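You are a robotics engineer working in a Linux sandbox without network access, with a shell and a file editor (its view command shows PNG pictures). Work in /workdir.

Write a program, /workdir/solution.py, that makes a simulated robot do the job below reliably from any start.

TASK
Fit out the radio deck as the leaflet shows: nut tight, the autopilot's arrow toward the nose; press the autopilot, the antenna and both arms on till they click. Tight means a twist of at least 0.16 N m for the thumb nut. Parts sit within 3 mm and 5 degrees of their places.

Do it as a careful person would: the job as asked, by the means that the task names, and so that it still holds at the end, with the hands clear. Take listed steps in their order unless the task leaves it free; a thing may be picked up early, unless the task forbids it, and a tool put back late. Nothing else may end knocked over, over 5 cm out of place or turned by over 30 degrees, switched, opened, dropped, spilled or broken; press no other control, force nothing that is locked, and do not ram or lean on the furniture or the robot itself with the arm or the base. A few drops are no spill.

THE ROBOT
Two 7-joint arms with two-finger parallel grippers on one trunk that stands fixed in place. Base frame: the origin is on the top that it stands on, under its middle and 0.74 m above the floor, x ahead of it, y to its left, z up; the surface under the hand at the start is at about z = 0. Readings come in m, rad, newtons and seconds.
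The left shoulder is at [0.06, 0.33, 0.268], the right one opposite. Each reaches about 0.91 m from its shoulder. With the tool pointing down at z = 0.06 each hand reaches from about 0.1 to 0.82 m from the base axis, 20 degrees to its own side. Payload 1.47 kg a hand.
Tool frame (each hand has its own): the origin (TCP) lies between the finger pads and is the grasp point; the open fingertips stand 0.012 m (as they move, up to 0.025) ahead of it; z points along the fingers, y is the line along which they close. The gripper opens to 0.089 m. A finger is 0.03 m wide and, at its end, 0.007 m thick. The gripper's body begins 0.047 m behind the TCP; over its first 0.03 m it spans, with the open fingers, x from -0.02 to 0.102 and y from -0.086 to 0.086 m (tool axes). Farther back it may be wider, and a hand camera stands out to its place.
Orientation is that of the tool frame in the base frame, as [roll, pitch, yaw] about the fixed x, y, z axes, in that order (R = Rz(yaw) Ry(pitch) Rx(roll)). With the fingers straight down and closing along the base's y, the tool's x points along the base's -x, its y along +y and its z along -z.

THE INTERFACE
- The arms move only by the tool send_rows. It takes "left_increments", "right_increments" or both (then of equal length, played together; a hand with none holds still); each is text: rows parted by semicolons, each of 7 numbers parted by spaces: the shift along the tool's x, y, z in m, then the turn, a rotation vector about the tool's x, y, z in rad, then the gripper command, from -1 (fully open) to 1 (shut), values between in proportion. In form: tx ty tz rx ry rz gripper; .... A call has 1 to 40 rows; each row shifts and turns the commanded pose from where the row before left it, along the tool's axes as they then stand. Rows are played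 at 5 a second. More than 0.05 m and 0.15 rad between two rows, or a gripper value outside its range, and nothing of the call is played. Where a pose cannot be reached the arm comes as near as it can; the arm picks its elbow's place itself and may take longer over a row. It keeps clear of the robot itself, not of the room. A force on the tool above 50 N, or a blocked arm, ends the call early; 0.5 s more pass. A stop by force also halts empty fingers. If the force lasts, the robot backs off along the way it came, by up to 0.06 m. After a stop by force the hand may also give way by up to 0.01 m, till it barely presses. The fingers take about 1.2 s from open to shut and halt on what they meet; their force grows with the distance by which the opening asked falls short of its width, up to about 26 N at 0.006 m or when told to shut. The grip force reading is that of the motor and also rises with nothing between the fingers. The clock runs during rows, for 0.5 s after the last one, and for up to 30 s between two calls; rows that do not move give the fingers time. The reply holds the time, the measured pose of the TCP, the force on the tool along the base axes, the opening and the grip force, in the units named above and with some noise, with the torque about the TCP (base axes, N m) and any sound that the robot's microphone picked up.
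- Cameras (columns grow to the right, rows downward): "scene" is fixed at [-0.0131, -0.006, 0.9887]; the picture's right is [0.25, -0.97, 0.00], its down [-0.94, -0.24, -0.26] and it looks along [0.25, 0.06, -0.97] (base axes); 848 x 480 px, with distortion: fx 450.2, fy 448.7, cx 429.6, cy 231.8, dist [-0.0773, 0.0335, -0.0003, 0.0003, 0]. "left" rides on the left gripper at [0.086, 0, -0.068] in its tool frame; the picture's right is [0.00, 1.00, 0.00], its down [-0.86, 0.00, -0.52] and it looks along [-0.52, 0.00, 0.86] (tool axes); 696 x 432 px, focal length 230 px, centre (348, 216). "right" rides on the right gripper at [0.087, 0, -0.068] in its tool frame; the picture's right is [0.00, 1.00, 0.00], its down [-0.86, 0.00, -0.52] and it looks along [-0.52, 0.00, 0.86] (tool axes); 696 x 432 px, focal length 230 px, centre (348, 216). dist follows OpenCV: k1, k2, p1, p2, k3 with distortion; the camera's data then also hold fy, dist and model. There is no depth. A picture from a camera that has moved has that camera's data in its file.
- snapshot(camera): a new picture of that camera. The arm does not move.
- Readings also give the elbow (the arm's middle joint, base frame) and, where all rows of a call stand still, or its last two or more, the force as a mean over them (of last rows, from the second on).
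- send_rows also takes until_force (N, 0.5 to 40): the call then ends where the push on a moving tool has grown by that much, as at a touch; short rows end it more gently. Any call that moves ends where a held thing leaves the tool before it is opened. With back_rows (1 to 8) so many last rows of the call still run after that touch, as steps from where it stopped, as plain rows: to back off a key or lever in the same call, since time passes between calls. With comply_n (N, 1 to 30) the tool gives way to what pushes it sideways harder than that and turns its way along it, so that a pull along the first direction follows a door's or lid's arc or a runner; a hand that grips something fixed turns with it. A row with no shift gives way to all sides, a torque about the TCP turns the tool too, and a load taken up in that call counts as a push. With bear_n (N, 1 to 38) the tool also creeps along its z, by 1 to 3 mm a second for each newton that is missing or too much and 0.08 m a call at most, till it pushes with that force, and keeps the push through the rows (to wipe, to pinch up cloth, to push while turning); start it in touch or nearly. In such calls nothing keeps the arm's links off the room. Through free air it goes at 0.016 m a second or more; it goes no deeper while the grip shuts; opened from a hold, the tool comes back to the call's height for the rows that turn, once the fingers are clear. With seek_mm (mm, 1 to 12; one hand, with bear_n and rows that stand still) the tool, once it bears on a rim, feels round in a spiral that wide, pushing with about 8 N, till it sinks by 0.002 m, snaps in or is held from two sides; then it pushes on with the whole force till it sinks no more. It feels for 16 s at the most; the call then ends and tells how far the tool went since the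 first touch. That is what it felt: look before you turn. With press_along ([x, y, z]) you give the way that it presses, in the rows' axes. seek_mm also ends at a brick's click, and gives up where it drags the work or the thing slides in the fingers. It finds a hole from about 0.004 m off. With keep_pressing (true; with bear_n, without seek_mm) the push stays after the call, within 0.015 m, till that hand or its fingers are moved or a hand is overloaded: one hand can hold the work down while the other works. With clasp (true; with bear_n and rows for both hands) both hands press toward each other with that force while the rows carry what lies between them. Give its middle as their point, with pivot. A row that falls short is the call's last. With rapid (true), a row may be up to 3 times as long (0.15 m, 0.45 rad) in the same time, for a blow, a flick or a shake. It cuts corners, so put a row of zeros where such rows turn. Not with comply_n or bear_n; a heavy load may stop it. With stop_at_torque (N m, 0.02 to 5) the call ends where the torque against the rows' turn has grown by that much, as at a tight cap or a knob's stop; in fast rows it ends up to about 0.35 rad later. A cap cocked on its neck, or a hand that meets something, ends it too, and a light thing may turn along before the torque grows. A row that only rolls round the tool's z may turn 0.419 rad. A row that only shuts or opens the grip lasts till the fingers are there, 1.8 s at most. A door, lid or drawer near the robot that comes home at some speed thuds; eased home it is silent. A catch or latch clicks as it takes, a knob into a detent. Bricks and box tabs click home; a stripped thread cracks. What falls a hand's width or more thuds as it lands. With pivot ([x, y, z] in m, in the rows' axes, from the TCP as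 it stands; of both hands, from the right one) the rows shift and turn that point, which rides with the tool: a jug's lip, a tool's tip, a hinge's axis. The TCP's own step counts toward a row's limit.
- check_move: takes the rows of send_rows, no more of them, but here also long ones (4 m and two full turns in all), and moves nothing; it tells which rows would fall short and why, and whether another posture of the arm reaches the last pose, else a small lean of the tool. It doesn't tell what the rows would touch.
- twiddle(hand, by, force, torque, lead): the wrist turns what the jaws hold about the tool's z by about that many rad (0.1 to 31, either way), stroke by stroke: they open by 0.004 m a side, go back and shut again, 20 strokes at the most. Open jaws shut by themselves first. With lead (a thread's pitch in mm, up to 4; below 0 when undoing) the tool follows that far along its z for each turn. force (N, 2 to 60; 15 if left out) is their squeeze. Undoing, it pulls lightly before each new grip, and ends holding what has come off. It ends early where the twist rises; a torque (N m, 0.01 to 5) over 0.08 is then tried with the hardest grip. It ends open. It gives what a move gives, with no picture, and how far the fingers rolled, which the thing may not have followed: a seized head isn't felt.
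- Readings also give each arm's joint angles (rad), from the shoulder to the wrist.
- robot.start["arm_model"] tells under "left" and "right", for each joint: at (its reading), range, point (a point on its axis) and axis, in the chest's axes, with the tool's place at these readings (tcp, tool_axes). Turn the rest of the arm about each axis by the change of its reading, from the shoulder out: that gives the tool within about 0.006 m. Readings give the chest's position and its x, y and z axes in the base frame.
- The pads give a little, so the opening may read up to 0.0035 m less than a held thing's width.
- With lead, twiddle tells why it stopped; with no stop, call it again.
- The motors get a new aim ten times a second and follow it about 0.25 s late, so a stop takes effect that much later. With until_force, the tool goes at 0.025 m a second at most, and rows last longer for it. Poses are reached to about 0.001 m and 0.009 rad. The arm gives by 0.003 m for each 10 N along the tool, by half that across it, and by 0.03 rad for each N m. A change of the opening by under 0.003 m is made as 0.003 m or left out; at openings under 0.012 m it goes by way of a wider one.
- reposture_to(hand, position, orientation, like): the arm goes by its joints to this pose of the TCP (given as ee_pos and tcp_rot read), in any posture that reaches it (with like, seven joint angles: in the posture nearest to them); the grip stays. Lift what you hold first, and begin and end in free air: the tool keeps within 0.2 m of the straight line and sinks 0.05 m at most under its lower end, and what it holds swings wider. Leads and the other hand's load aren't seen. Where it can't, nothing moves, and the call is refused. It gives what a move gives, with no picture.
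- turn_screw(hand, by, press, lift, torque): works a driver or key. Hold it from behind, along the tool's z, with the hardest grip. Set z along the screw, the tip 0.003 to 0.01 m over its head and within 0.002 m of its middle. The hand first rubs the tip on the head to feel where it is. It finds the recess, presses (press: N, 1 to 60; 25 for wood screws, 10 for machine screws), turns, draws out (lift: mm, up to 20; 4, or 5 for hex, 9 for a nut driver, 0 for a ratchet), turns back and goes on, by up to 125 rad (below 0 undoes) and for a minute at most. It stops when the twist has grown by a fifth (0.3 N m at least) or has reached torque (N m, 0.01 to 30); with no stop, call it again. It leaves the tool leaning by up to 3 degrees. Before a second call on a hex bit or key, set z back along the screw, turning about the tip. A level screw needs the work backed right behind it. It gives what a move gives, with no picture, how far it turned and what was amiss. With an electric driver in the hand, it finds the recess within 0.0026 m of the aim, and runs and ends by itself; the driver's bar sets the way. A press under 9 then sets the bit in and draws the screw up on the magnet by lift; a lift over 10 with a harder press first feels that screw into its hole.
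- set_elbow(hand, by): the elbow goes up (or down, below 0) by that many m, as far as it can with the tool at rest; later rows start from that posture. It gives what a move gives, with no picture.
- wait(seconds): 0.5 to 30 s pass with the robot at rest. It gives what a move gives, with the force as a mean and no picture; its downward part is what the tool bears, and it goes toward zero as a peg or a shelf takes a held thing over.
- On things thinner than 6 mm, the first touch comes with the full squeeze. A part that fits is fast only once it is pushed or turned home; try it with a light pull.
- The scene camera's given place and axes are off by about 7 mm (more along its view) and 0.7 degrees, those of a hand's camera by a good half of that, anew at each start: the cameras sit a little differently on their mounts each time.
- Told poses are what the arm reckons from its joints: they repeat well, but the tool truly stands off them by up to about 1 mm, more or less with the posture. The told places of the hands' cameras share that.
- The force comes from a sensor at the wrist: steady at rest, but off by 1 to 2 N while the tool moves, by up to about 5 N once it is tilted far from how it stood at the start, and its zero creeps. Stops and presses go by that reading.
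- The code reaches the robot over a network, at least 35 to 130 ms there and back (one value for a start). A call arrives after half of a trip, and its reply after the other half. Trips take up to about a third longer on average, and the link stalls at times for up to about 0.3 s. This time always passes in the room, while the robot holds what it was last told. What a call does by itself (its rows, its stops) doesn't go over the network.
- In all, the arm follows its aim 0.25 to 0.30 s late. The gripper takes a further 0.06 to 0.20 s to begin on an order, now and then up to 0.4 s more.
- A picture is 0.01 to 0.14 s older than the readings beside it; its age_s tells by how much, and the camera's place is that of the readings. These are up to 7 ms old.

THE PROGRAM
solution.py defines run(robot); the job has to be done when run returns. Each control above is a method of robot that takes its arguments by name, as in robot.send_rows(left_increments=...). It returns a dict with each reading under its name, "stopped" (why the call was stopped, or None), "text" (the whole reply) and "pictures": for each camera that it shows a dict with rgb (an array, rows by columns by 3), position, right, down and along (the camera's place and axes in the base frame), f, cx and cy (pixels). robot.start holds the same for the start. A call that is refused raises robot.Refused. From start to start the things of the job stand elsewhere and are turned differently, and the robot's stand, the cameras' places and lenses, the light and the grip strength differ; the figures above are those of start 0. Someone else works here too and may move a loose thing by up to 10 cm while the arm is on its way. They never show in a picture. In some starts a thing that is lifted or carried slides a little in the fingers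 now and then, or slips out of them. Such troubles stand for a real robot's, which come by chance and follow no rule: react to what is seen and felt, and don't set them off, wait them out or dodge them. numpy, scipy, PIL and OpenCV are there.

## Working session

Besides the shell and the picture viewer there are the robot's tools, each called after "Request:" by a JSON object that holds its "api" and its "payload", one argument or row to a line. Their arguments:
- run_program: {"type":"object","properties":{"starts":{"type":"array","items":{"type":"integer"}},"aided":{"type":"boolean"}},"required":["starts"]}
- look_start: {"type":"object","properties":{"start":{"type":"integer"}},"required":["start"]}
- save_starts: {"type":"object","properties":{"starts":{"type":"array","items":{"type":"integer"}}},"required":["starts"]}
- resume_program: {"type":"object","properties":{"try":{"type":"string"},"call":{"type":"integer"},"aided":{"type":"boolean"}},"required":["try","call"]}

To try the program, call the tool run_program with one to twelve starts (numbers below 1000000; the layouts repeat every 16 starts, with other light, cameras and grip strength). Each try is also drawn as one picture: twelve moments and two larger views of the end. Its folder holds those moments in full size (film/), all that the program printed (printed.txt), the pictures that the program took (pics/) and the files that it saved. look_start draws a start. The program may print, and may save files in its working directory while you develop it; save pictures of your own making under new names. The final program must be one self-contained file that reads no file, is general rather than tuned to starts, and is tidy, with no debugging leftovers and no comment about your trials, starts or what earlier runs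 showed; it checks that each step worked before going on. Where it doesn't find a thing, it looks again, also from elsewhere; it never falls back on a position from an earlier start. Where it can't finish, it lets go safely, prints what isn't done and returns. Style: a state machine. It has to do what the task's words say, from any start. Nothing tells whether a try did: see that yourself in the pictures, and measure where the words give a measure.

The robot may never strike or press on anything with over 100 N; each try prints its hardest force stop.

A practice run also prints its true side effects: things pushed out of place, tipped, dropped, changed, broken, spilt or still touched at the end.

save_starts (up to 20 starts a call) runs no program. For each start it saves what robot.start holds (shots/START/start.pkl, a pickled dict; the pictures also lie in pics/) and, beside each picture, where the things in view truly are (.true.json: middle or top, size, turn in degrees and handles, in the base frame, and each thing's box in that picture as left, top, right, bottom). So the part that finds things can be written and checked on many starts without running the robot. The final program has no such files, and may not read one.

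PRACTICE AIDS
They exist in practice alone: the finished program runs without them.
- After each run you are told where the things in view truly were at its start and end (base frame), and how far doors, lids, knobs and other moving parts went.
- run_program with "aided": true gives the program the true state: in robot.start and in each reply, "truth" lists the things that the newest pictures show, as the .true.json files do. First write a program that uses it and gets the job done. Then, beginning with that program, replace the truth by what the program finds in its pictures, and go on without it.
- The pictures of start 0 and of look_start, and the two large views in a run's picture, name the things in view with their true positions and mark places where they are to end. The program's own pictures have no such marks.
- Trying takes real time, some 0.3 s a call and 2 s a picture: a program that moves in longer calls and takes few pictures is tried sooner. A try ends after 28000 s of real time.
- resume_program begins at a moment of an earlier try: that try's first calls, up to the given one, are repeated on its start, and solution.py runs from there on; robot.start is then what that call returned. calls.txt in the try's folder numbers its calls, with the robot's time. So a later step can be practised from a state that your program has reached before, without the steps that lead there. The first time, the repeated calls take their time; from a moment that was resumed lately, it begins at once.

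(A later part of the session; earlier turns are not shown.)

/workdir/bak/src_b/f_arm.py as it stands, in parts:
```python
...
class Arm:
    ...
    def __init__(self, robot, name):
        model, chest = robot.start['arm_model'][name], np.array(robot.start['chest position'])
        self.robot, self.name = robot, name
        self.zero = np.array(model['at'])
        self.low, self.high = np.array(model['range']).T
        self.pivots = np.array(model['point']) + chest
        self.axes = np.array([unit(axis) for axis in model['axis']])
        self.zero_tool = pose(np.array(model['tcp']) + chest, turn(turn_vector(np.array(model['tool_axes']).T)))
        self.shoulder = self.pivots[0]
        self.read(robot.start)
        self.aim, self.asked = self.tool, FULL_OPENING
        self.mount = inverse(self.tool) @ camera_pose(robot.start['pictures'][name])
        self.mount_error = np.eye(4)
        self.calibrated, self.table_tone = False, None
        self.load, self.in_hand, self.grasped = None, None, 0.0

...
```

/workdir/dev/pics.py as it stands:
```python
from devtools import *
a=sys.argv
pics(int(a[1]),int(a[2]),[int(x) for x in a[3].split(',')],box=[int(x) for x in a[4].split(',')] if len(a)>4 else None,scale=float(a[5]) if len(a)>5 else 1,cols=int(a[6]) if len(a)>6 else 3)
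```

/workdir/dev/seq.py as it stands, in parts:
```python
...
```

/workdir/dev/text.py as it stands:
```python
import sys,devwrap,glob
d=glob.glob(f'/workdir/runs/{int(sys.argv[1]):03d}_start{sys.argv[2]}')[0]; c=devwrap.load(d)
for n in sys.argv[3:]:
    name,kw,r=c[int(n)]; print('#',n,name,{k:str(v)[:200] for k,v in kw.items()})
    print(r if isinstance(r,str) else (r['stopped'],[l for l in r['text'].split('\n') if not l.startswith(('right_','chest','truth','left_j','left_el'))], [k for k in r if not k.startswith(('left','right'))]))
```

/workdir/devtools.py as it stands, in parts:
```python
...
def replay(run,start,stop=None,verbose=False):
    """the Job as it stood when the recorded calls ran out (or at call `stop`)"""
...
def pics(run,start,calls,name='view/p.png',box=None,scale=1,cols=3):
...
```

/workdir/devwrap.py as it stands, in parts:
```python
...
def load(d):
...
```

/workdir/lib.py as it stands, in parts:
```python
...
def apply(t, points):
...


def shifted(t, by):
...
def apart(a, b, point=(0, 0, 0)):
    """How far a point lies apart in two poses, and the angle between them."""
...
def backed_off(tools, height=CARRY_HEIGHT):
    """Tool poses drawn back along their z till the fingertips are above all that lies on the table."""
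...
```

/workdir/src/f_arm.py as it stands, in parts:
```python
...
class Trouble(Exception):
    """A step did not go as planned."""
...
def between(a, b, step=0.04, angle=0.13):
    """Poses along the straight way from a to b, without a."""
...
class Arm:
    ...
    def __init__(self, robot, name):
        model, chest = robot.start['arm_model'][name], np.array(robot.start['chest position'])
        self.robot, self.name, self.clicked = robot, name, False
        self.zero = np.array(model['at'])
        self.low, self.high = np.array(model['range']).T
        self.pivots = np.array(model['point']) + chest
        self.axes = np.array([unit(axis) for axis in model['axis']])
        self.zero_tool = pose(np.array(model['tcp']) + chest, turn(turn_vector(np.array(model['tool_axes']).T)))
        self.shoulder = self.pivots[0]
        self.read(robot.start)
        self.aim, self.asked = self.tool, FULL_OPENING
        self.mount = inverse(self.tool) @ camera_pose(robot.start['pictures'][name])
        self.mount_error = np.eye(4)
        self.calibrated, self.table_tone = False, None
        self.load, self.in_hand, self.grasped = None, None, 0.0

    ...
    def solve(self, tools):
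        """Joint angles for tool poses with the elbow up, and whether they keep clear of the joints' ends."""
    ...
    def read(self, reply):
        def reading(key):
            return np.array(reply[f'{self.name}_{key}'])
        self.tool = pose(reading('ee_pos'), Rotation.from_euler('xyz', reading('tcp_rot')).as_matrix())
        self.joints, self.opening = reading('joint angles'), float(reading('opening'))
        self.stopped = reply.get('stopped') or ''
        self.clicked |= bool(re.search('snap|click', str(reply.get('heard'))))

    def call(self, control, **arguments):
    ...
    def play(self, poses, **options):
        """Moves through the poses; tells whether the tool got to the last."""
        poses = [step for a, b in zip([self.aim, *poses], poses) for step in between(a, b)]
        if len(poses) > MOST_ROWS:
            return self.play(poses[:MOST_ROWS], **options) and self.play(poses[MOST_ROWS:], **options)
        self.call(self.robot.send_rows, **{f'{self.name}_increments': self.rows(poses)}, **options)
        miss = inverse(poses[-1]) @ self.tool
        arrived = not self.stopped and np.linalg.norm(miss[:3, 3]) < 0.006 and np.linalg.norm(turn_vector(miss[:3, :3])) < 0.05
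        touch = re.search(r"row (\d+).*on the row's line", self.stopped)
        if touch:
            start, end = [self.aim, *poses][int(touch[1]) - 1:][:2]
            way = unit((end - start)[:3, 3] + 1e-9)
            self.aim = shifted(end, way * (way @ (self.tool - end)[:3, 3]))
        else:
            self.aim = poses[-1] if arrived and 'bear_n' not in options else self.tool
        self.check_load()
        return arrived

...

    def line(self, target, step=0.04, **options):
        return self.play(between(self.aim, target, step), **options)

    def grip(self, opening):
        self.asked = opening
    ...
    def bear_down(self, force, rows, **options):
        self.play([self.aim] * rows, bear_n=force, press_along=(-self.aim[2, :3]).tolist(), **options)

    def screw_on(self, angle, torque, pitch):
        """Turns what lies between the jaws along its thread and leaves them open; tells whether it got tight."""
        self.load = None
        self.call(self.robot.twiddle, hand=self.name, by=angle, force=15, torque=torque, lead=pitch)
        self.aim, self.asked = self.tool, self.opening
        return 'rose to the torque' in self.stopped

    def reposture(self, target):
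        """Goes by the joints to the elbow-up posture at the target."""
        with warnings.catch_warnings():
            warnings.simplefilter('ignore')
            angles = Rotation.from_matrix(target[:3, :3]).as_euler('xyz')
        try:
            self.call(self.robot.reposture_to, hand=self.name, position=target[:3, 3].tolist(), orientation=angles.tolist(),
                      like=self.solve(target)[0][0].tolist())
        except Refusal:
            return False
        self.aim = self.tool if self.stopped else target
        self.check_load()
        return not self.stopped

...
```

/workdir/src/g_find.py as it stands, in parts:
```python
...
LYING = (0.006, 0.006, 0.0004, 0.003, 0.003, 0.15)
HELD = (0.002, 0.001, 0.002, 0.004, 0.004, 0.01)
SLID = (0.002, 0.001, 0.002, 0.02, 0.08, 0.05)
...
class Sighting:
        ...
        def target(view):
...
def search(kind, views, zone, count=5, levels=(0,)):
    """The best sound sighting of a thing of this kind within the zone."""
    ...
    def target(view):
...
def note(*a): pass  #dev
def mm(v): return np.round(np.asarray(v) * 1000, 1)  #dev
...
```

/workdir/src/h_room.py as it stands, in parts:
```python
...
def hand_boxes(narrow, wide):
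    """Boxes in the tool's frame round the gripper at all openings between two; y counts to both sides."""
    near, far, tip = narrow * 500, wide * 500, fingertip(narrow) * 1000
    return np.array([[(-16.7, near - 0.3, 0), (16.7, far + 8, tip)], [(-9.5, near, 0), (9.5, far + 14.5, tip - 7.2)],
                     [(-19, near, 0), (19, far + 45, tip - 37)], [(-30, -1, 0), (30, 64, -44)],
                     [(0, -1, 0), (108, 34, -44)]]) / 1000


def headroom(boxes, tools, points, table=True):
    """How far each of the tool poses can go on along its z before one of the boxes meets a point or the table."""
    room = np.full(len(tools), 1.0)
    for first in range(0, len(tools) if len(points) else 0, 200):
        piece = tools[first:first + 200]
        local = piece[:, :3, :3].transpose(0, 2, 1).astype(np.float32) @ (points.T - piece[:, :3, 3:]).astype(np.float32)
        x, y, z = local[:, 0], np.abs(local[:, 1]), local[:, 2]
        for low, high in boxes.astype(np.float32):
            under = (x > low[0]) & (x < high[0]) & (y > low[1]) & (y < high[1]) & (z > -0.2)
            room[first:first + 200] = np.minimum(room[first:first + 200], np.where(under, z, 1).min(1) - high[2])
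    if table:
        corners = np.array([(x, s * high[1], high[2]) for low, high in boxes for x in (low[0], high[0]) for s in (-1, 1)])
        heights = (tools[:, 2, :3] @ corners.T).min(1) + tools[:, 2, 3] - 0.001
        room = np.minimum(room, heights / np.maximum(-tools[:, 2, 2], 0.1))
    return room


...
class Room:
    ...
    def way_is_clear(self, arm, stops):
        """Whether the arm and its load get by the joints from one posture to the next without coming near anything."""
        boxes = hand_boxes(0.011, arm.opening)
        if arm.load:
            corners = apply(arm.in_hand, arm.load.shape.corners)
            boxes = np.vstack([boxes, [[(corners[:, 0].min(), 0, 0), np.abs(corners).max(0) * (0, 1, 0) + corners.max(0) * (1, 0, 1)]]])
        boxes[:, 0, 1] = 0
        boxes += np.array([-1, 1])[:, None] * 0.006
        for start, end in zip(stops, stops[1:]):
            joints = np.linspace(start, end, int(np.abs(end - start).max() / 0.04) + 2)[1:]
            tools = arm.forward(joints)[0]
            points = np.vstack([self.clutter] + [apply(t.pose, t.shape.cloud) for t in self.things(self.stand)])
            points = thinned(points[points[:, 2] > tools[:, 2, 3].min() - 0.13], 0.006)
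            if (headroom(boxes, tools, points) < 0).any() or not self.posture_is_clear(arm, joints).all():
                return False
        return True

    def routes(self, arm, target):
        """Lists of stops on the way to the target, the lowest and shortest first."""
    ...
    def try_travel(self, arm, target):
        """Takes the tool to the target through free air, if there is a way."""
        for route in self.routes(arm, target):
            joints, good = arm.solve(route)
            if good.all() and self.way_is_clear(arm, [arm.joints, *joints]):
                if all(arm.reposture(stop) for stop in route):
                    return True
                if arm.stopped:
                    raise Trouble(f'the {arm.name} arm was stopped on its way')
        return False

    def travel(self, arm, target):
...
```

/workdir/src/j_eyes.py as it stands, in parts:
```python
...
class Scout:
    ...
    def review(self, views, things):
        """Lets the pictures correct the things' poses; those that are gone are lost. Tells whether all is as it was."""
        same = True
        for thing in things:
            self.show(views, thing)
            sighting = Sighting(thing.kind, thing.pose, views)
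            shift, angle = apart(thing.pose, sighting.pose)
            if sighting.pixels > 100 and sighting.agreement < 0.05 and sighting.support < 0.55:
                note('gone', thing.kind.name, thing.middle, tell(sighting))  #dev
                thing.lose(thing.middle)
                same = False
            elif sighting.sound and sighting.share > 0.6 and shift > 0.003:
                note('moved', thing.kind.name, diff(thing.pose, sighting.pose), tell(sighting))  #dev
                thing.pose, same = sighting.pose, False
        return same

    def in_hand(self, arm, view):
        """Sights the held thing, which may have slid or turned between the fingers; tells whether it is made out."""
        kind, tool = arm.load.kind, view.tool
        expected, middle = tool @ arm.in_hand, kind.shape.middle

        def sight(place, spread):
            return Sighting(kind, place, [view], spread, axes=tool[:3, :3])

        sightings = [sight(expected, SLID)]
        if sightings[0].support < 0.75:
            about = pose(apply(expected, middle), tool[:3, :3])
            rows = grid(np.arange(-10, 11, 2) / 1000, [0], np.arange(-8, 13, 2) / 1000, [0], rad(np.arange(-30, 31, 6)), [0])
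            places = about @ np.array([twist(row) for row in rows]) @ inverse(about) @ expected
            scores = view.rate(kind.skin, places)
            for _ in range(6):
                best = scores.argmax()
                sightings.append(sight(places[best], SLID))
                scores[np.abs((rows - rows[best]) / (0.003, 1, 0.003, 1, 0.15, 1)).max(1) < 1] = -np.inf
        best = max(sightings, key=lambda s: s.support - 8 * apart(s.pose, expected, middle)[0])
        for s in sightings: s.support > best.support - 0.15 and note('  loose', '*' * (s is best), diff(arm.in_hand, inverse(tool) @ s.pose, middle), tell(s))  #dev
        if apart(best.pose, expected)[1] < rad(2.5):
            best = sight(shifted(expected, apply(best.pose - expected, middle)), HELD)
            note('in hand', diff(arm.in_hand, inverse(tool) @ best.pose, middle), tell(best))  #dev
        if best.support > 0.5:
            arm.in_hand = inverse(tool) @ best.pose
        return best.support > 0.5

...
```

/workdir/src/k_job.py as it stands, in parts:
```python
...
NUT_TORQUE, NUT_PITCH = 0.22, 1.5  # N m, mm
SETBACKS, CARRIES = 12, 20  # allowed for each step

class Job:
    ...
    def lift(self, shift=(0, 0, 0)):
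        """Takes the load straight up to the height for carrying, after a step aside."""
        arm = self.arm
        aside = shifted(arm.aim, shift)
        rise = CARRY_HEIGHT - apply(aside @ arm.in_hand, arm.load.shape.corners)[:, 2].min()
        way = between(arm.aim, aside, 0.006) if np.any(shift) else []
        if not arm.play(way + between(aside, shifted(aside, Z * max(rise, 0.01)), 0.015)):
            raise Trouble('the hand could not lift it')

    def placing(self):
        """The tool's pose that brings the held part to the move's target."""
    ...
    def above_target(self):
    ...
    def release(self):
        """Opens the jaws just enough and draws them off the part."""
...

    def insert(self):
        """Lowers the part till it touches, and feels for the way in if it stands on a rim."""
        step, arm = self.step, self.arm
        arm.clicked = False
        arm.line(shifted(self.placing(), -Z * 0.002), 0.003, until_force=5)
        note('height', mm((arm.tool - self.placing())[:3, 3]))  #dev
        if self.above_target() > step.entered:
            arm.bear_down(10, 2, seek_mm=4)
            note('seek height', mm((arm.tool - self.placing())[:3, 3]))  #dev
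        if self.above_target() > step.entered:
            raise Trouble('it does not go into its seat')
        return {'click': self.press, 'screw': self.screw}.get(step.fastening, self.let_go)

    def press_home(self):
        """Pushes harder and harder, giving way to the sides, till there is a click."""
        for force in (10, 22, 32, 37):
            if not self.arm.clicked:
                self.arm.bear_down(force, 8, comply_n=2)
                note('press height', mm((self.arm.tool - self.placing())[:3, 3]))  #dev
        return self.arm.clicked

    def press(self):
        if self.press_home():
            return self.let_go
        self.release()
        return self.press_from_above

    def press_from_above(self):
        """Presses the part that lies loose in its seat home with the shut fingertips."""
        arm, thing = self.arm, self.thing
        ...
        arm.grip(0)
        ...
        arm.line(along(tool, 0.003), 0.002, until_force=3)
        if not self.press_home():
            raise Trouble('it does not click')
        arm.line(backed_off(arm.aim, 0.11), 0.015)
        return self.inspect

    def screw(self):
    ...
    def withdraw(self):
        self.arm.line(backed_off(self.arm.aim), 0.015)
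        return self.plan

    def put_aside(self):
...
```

```bash
cd /workdir && ./py dev/text.py 15 0 175 176 | cut -c1-900; cat > solution.py <<'EOF'
import numpy as np
def run(robot):
    def show(tag,r):
        print(tag, r['left_ee_pos'], r['left_tcp_rot'], r['left_ft_force'], r['left_opening'], r.get('heard'), r['stopped']); return r
    def rows(row,n,g): return ';'.join([f'{row} {g}']*n)
    show('start',robot.start)
    show('still',robot.send_rows(left_increments=rows('0 0 0 0 0 0',3,1)))
    show('ease',robot.send_rows(left_increments=rows('0 0 0 0 0 0',8,1),bear_n=2,comply_n=1))
    show('open',robot.send_rows(left_increments=rows('0 0 0 0 0 0',1,-0.1)))
    show('up2',robot.send_rows(left_increments=rows('0 0 -0.002 0 0 0',1,-0.1)))
    show('up40',robot.send_rows(left_increments=rows('0 0 -0.01 0 0 0',4,-0.1)))
EOF
```

```text
# 175 send_rows {'left_increments': '0.000000 0.000000 0.000000 0.000000 0.000000 0.000000 1.000000;0.000000 0.000000 0.000000 0.000000 0.000000 0.000000 1.000000;0.000000 0.000000 0.000000 0.000000 0.000000 0.000000 1.000000;0.000000 0.', 'bear_n': '32', 'press_along': '[-0.004999979166692707, -0.0005926461469454487, 0.9999873244091033]', 'comply_n': '2'}
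(None, ['clock: 457.5', 'left_ee_pos: [0.3122, 0.124, 0.0658]', 'left_tcp_rot: [3.14, -0.014, 0.0]', 'left_ft_force: [-2.9, 1.8, 32.7]', 'left_mean force: [-3.23, 1.65, 30.68]', 'left_torque: [0.16, -0.19, 0.13]', 'left_opening: 0.036', 'left_finger_force: 26.3', "left joints allow a turn about the tool's z of: [3.84, -2.443]", 'heard: snap'], ['stopped', 'text', 'clock', 'chest position', 'chest axes', 'heard', 'pictures'])
# 176 send_rows {'left_increments': '0.000000 0.000000 0.000000 0.000000 0.000000 0.000000 0.056180'}
(None, ['clock: 459.9', 'left_ee_pos: [0.3122, 0.124, 0.0658]', 'left_tcp_rot: [-3.141, -0.012, 0.0]', 'left_ft_force: [-0.6, 0.2, 0.0]', 'left_mean force: [-0.61, 0.22, 0.1]', 'left_torque: [-0.01, -0.09, 0.0]', 'left_opening: 0.042', 'left_finger_force: 0.0', "left joints allow a turn about the tool's z of: [3.84, -2.443]"], ['stopped', 'text', 'clock', 'chest position', 'chest axes', 'pictures'])
```

Request:
{"api": "resume_program", "payload": {
  "try": "015_start0",
  "call": 175
}}

```text
start 0: the program ran to its end; ended at 464 s after 5 calls; force stops 0; side effects: none; picture: runs/016_start0/film.png
truly, at the start (base frame, m): tail servo middle [0.27, -0.152, 0.022], turned -102.0 degrees; tail servo middle [0.372, -0.183, 0.022], turned -96.0 degrees; clamp bar middle [0.167, -0.119, 0.007], turned 131.0 degrees; battery pack middle [0.405, 0.187, 0.01], turned 40.0 degrees; servo arm middle [0.163, 0.072, 0.019], turned -108.0 degrees; servo arm middle [0.13, -0.031, 0.019], turned -108.0 degrees; thumb nut middle [0.394, 0.255, 0.01], turned -177.0 degrees; autopilot middle [0.176, 0.139, 0.009], turned 84.0 degrees; satellite antenna middle [0.21, 0.353, 0.021], turned -147.0 degrees; antenna holder middle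 [0.402, 0.335, 0.01], turned -90.0 degrees; radio deck leaflet middle [0.572, 0.118, 0.133], turned -92.0 degrees; receiver box middle [0.337, 0.51, 0.009], turned 0.0 degrees; blue mailer right lid wing middle [0.342, 0.62, 0.002], turned to 0.0 degrees (shut 90.0, open 0.0); yellow lead plug middle [0.319, -0.272, 0.005], turned -90.0 degrees; blue mailer right back ear middle [0.254, 0.61, 0.002], turned to 0.0 degrees (shut 90.0, open 0.0); blue mailer right inner wall middle [0.167, 0.531, 0.002], turned to 0.0 degrees (shut 90.0, open 0.0)
truly, at the end (base frame, m): tail servo middle [0.312, 0.068, 0.03], turned 0.0 degrees; tail servo middle [0.312, 0.012, 0.03], turned 0.0 degrees; clamp bar middle [0.304, 0.04, 0.044], turned 89.0 degrees; battery pack middle [0.312, 0.184, 0.044], turned 90.0 degrees; servo arm middle [0.322, 0.012, 0.052], turned -178.0 degrees; servo arm middle [0.322, 0.068, 0.052], turned 179.0 degrees; thumb nut middle [0.303, 0.04, 0.061], turned -44.0 degrees; autopilot middle [0.312, 0.124, 0.045], turned -90.0 degrees; satellite antenna middle [0.21, 0.353, 0.021], turned -147.0 degrees; peg strip middle [0.146, 0.021, 0.01], turned -108.0 degrees; antenna holder middle [0.402, 0.335, 0.01], turned -90.0 degrees; radio deck leaflet middle [0.572, 0.118, 0.133], turned -92.0 degrees; receiver box middle [0.337, 0.51, 0.009], turned 0.0 degrees; blue lead plug middle [0.319, -0.436, 0.005], turned -90.0 degrees; yellow lead plug middle [0.319, -0.272, 0.005], turned -90.0 degrees; blue lead plug middle [0.319, -0.388, 0.005], turned -90.0 degrees
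truly, parts that move: blue mailer right lid wing turns from 90 (shut) to 0 (open) degrees: 0 at the start, 0 to 0 on the way, 0 at the end; blue mailer right back ear turns from 90 (shut) to 0 (open) degrees: 0 at the start, 0 to 0 on the way, 0 at the end; blue mailer right inner wall turns from 90 (shut) to 0 (open) degrees: 0 at the start, 0 to 0 on the way, 0 at the end; blue mailer right wall top turns from 90 (shut) to 0 (open) degrees: 0 at the start, 0 to 0 on the way, 0 at the end
start [0.3121, 0.1241, 0.0658] [3.14, -0.014, 0.0] [-2.9, 1.8, 32.7] 0.036 snap None
still [0.3121, 0.1241, 0.0658] [-3.141, -0.014, 0.0] [-3.0, 1.6, 32.8] 0.036 None None
ease [0.3118, 0.1249, 0.0659] [3.133, -0.007, 0.0] [1.7, -0.8, 1.4] 0.036 pop None
open [0.311, 0.1259, 0.0644] [3.132, -0.002, -0.002] [-0.5, 0.0, 0.0] 0.0486 snap None
up2 [0.3112, 0.1258, 0.0666] [3.132, -0.004, -0.002] [-0.3, 0.1, 0.0] 0.0486 None None
up40 [0.3112, 0.1256, 0.1061] [3.132, -0.004, -0.002] [-0.7, 0.0, -0.1] 0.0486 None None
```

```bash
cd /workdir && cat > solution.py <<'EOF'
import numpy as np
def run(robot):
    def show(tag,r):
        print(tag, r['clock'], r['left_ee_pos'], r['left_tcp_rot'], r['left_ft_force'], r['left_opening'], r.get('heard'), r['stopped'], r['left_joint angles']); return r
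    def rows(row,n,g): return ';'.join([f'{row} {g}']*n)
    show('start',robot.start)
    r=show('open',robot.send_rows(left_increments=rows('0 0 0 0 0 0',1,0.056)))
    r=show('rp0',robot.reposture_to(hand='left',position=(np.array(r['left_ee_pos'])+(0,0,0.0)).tolist(),orientation=r['left_tcp_rot'],like=r['left_joint angles']))
    show('up2',robot.send_rows(left_increments=rows('0 0 -0.002 0 0 0',1,0.056)))
    show('up40',robot.send_rows(left_increments=rows('0 0 -0.01 0 0 0',4,0.056)))
EOF
```

```text
(no output)
```

Request:
{"api": "resume_program", "payload": {
  "try": "015_start0",
  "call": 175
}}

```text
start 0: the program ran to its end; ended at 463 s after 4 calls; force stops 0; side effects: none; picture: runs/017_start0/film.png
truly, at the start (base frame, m): tail servo middle [0.27, -0.152, 0.022], turned -102.0 degrees; tail servo middle [0.372, -0.183, 0.022], turned -96.0 degrees; clamp bar middle [0.167, -0.119, 0.007], turned 131.0 degrees; battery pack middle [0.405, 0.187, 0.01], turned 40.0 degrees; servo arm middle [0.163, 0.072, 0.019], turned -108.0 degrees; servo arm middle [0.13, -0.031, 0.019], turned -108.0 degrees; thumb nut middle [0.394, 0.255, 0.01], turned -177.0 degrees; autopilot middle [0.176, 0.139, 0.009], turned 84.0 degrees; satellite antenna middle [0.21, 0.353, 0.021], turned -147.0 degrees; antenna holder middle [0.402, 0.335, 0.01], turned -90.0 degrees; radio deck leaflet middle [0.572, 0.118, 0.133], turned -92.0 degrees; receiver box middle [0.337, 0.51, 0.009], turned 0.0 degrees; blue mailer right lid wing middle [0.342, 0.62, 0.002], turned to 0.0 degrees (shut 90.0, open 0.0); yellow lead plug middle [0.319, -0.272, 0.005], turned -90.0 degrees; blue mailer right back ear middle [0.254, 0.61, 0.002], turned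 to 0.0 degrees (shut 90.0, open 0.0); blue mailer right inner wall middle [0.167, 0.531, 0.002], turned to 0.0 degrees (shut 90.0, open 0.0)
truly, at the end (base frame, m): tail servo middle [0.312, 0.068, 0.03], turned 0.0 degrees; tail servo middle [0.312, 0.012, 0.03], turned 0.0 degrees; clamp bar middle [0.304, 0.04, 0.044], turned 89.0 degrees; battery pack middle [0.312, 0.184, 0.044], turned 90.0 degrees; servo arm middle [0.322, 0.012, 0.052], turned -178.0 degrees; servo arm middle [0.322, 0.068, 0.052], turned 179.0 degrees; thumb nut middle [0.303, 0.04, 0.061], turned -44.0 degrees; autopilot middle [0.312, 0.124, 0.045], turned -90.0 degrees; satellite antenna middle [0.21, 0.353, 0.021], turned -147.0 degrees; peg strip middle [0.146, 0.021, 0.01], turned -108.0 degrees; radio deck leaflet middle [0.572, 0.118, 0.133], turned -92.0 degrees; blue lead plug middle [0.319, -0.436, 0.005], turned -90.0 degrees; yellow lead plug middle [0.319, -0.272, 0.005], turned -90.0 degrees; blue lead plug middle [0.319, -0.388, 0.005], turned -90.0 degrees; blue signal lead middle [0.225, -0.412, 0.003]; wiring chart middle [0.578, -0.47, 0.133], turned -90.0 degrees
truly, parts that move: blue mailer right lid wing turns from 90 (shut) to 0 (open) degrees: 0 at the start, 0 to 0 on the way, 0 at the end; blue mailer right back ear turns from 90 (shut) to 0 (open) degrees: 0 at the start, 0 to 0 on the way, 0 at the end; blue mailer right inner wall turns from 90 (shut) to 0 (open) degrees: 0 at the start, 0 to 0 on the way, 0 at the end
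start 457.5 [0.3121, 0.1241, 0.0658] [3.14, -0.014, 0.0] [-2.9, 1.8, 32.7] 0.036 snap None [0.6, -0.162, 0.093, 2.765, 0.014, 0.529, 0.679]
open 459.9 [0.3121, 0.1241, 0.0658] [3.141, -0.012, 0.0] [-0.6, 0.2, 0.0] 0.042 None None [0.6, -0.164, 0.093, 2.765, 0.014, 0.529, 0.679]
rp0 460.6 [0.3121, 0.1241, 0.0659] [3.14, -0.012, 0.0] [-0.6, 0.1, 0.1] 0.042 None None [0.6, -0.164, 0.093, 2.765, 0.014, 0.529, 0.679]
up2 461.4 [0.3123, 0.1241, 0.0678] [3.14, -0.014, 0.0] [-0.6, 0.2, -0.1] 0.042 None None [0.6, -0.171, 0.093, 2.763, 0.016, 0.538, 0.677]
up40 462.8 [0.3111, 0.1241, 0.108] [3.14, -0.014, 0.0] [-0.3, -0.2, -0.1] 0.042 None None [0.602, -0.3, 0.091, 2.731, 0.03, 0.698, 0.668]
```

```bash
cd /workdir
python - <<'EOF'
p='src/f_arm.py'; s=open(p).read()
s=s.replace("""        self.robot, self.name, self.clicked = robot, name, False
""","""        self.robot, self.name = robot, name
        self.clicked = self.adrift = False
""")
s=s.replace("""        self.clicked |= bool(re.search('snap|click', str(reply.get('heard'))))
""","""        for sound in re.findall('snap|click|pop', str(reply.get('heard'))):
            self.clicked = sound != 'pop'
""")
s=s.replace("""    def line(self, target, step=0.04, **options):
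        return""","""    def line(self, target, step=0.04, **options):
        if self.adrift:
            self.reposture(self.aim, self.joints)
        return""")
s=s.replace("""        self.play([self.aim] * rows, bear_n=force, press_along=(-self.aim[2, :3]).tolist(), **options)
""","""        \"\"\"Pushes straight down; that leaves the commanded pose adrift from the tool's.\"\"\"
        self.adrift = True
        self.play([self.aim] * rows, bear_n=force, press_along=(-self.aim[2, :3]).tolist(), **options)
""")
s=s.replace("""        self.aim, self.asked = self.tool, self.opening
        return 'rose""","""        self.aim, self.asked, self.adrift = self.tool, self.opening, True
        return 'rose""")
s=s.replace('''    def reposture(self, target):
        """Goes by the joints to the elbow-up posture at the target."""
''','''    def reposture(self, target, joints):
        """Goes by the joints to the target, in the posture nearest to these angles."""
''')
s=s.replace("like=self.solve(target)[0][0].tolist())","like=joints.tolist())")
s=s.replace("""        self.aim = self.tool if self.stopped else target
""","""        self.aim, self.adrift = self.tool if self.stopped else target, False
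""")
s=s.replace("self.aim = poses[-1] if arrived and 'bear_n' not in options else self.tool","self.aim = poses[-1] if arrived and not self.adrift else self.tool")
open(p,'w').write(s)

p='src/h_room.py'; s=open(p).read()
s=s.replace("""    return np.array([[(-16.7, near - 0.3, 0), (16.7, far + 8, tip)], [(-9.5, near, 0), (9.5, far + 14.5, tip - 7.2)],
                     [(-19, near, 0), (19, far + 45, tip - 37)], [(-30, -1, 0), (30, 64, -44)],
                     [(0, -1, 0), (108, 34, -44)]]) / 1000


def headroom(boxes, tools, points, table=True):
    \"\"\"How far each of the tool poses can go on along its z before one of the boxes meets a point or the table.\"\"\"
""","""    return np.array([[(-16.7, near - 0.3, -44), (16.7, far + 8, tip)], [(-9.5, near, -44), (9.5, far + 14.5, tip - 7.2)],
                     [(-19, near, -80), (19, far + 45, tip - 37)], [(-30, -1, -140), (30, 64, -44)],
                     [(0, -1, -110), (108, 34, -44)], [(0, -1, -110), (120, 30, -68)]]) / 1000


def headroom(boxes, tools, points, table=True, run_up=0.1):
    \"\"\"How far each tool pose, come along its z from the run-up, can go on before a box meets a point or the table.\"\"\"
""")
s=s.replace("(z > -0.2)","(z > low[2] - run_up)")
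s=s.replace("""            corners = apply(arm.in_hand, arm.load.shape.corners)
            boxes = np.vstack([boxes, [[(corners[:, 0].min(), 0, 0), np.abs(corners).max(0) * (0, 1, 0) + corners.max(0) * (1, 0, 1)]]])
""","""            corners = apply(arm.in_hand, arm.load.shape.corners)
            corners[:, 1] = np.abs(corners[:, 1])
            boxes = np.vstack([boxes, [(corners.min(0), corners.max(0))]])
""")
s=s.replace("(headroom(boxes, tools, points) < 0).any()","(headroom(boxes, tools, points, run_up=0) < 0).any()")
s=s.replace("""        for route in self.routes(arm, target):
            joints, good = arm.solve(route)
            if good.all() and self.way_is_clear(arm, [arm.joints, *joints]):
                if all(arm.reposture(stop) for stop in route):
                    return True
                if arm.stopped:
                    raise Trouble(f'the {arm.name} arm was stopped on its way')
        return False
""","""        refusals = 0
        for route in self.routes(arm, target):
            joints, good = arm.solve(route)
            if refusals < 4 and good.all() and self.way_is_clear(arm, [arm.joints, *joints]):
                if all(map(arm.reposture, route, joints)):
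                    return True
                if arm.stopped:
                    raise Trouble(f'the {arm.name} arm was stopped on its way')
                refusals += 1
        return False
""")
open(p,'w').write(s)

p='src/j_eyes.py'; s=open(p).read()
s=s.replace("""            shift, angle = apart(thing.pose, sighting.pose)
            if sighting.pixels""","""            shift = apart(thing.pose, sighting.pose)[0] - 2 * np.sqrt(sighting.covariance[:2, :2].trace())
            if sighting.pixels""")
s=s.replace("sighting.share > 0.6 and shift > 0.003:","sighting.share > 0.6 and shift > 0.002:")
# for now: trust the grasp unless the evidence is strong
s=s.replace("key=lambda s: s.support - 8 * apart(s.pose, expected, middle)[0])","key=lambda s: s.support - 8 * apart(s.pose, expected, middle)[0] - 0.8 * apart(s.pose, expected)[1])")
s=s.replace("HELD","HELD")
open(p,'w').write(s)
p='src/g_find.py'; s=open(p).read()
s=s.replace("HELD = (0.002, 0.001, 0.002, 0.004, 0.004, 0.01)","HELD = (0.0005, 0.001, 0.001, 0.004, 0.004, 0.01)")
open(p,'w').write(s)

p='src/k_job.py'; s=open(p).read()
a=s.index("    def insert(self)"); b=s.index("    def press_home")
s=s[:a]+'''    def insert(self):
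        """Lowers the part till it touches, lets it slide in over a chamfer, and feels for the way in from a rim."""
        step, arm = self.step, self.arm
        arm.clicked = False
        arm.line(shifted(self.placing(), -Z * 0.002), 0.003, until_force=5)
        note('height', mm((arm.tool - self.placing())[:3, 3]))  #dev
        if self.above_target() > step.entered:
            arm.bear_down(8, 14, comply_n=1.5)
            note('slide height', mm((arm.tool - self.placing())[:3, 3]))  #dev
        if self.above_target() > step.entered:
            arm.bear_down(10, 2, seek_mm=4)
            note('seek height', mm((arm.tool - self.placing())[:3, 3]))  #dev
            arm.bear_down(8, 8, comply_n=1.5)
            note('slide height', mm((arm.tool - self.placing())[:3, 3]))  #dev
        if self.above_target() > step.entered:
            raise Trouble('it does not go into its seat')
        return {'click': self.press, 'screw': self.screw}.get(step.fastening, self.let_go)

'''+s[b:]
s=s.replace("""        if self.press_home():
            return self.let_go
        self.release()
        return self.press_from_above
""","""        self.press_home()
        self.release()
        return self.inspect if self.arm.clicked else self.press_from_above
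""")
s=s.replace("""        if not self.press_home():
            raise Trouble('it does not click')
        arm.line(backed_off(arm.aim, 0.11), 0.015)
        return self.inspect
""","""        self.press_home()
        arm.line(backed_off(arm.aim, 0.11), 0.015)
        if not arm.clicked:
            raise Trouble('it does not click')
        return self.inspect
""")
s=s.replace("""{mm((arm.tool - self.placing())[:3, 3]))  #dev
        return self.arm.clicked
""","XX")
s=s.replace("""  #dev
        return self.arm.clicked
""","""  #dev
""")
s=s.replace("""        self.arm.line(backed_off(self.arm.aim), 0.015)
        return self.plan
""","""        self.arm.line(backed_off(self.arm.aim), 0.015)
        return self.plan if self.step else self.choose
""")
s=s.replace("""        way = between(arm.aim, aside, 0.006) if np.any(shift) else []
        if not arm.play(way + between(aside, shifted(aside, Z * max(rise, 0.01)), 0.015)):
""","""        if (np.any(shift) and not arm.line(aside, 0.006)) or not arm.line(shifted(aside, Z * max(rise, 0.01)), 0.015):
""")
s=s.replace("SETBACKS, CARRIES = 12, 20","SETBACKS, CARRIES = 5, 20")
open(p,'w').write(s)
EOF
python build.py dev && grep -n "press_home" -A8 src/k_job.py | head -24
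```

```text
277:    def press_home(self):
278-        """Pushes harder and harder, giving way to the sides, till there is a click."""
279-        for force in (10, 22, 32, 37):
280-            if not self.arm.clicked:
281-                self.arm.bear_down(force, 8, comply_n=2)
282-                note('press height', mm((self.arm.tool - self.placing())[:3, 3]))  #dev
283-
284-    def press(self):
285:        self.press_home()
286-        self.release()
287-        return self.inspect if self.arm.clicked else self.press_from_above
288-
289-    def press_from_above(self):
290-        """Presses the part that lies loose in its seat home with the shut fingertips."""
291-        arm, thing = self.arm, self.thing
292-        top = apply(thing.pose, Z * thing.shape.corners[:, 2].max()) + Z * fingertip(0)
293-        tools = np.array([tool_pose(top, heading) for heading in rad(np.arange(0, 360, 30))])
--
303:        self.press_home()
304-        arm.line(backed_off(arm.aim, 0.11), 0.015)
305-        if not arm.clicked:
306-            raise Trouble('it does not click')
307-        return self.inspect
308-
```

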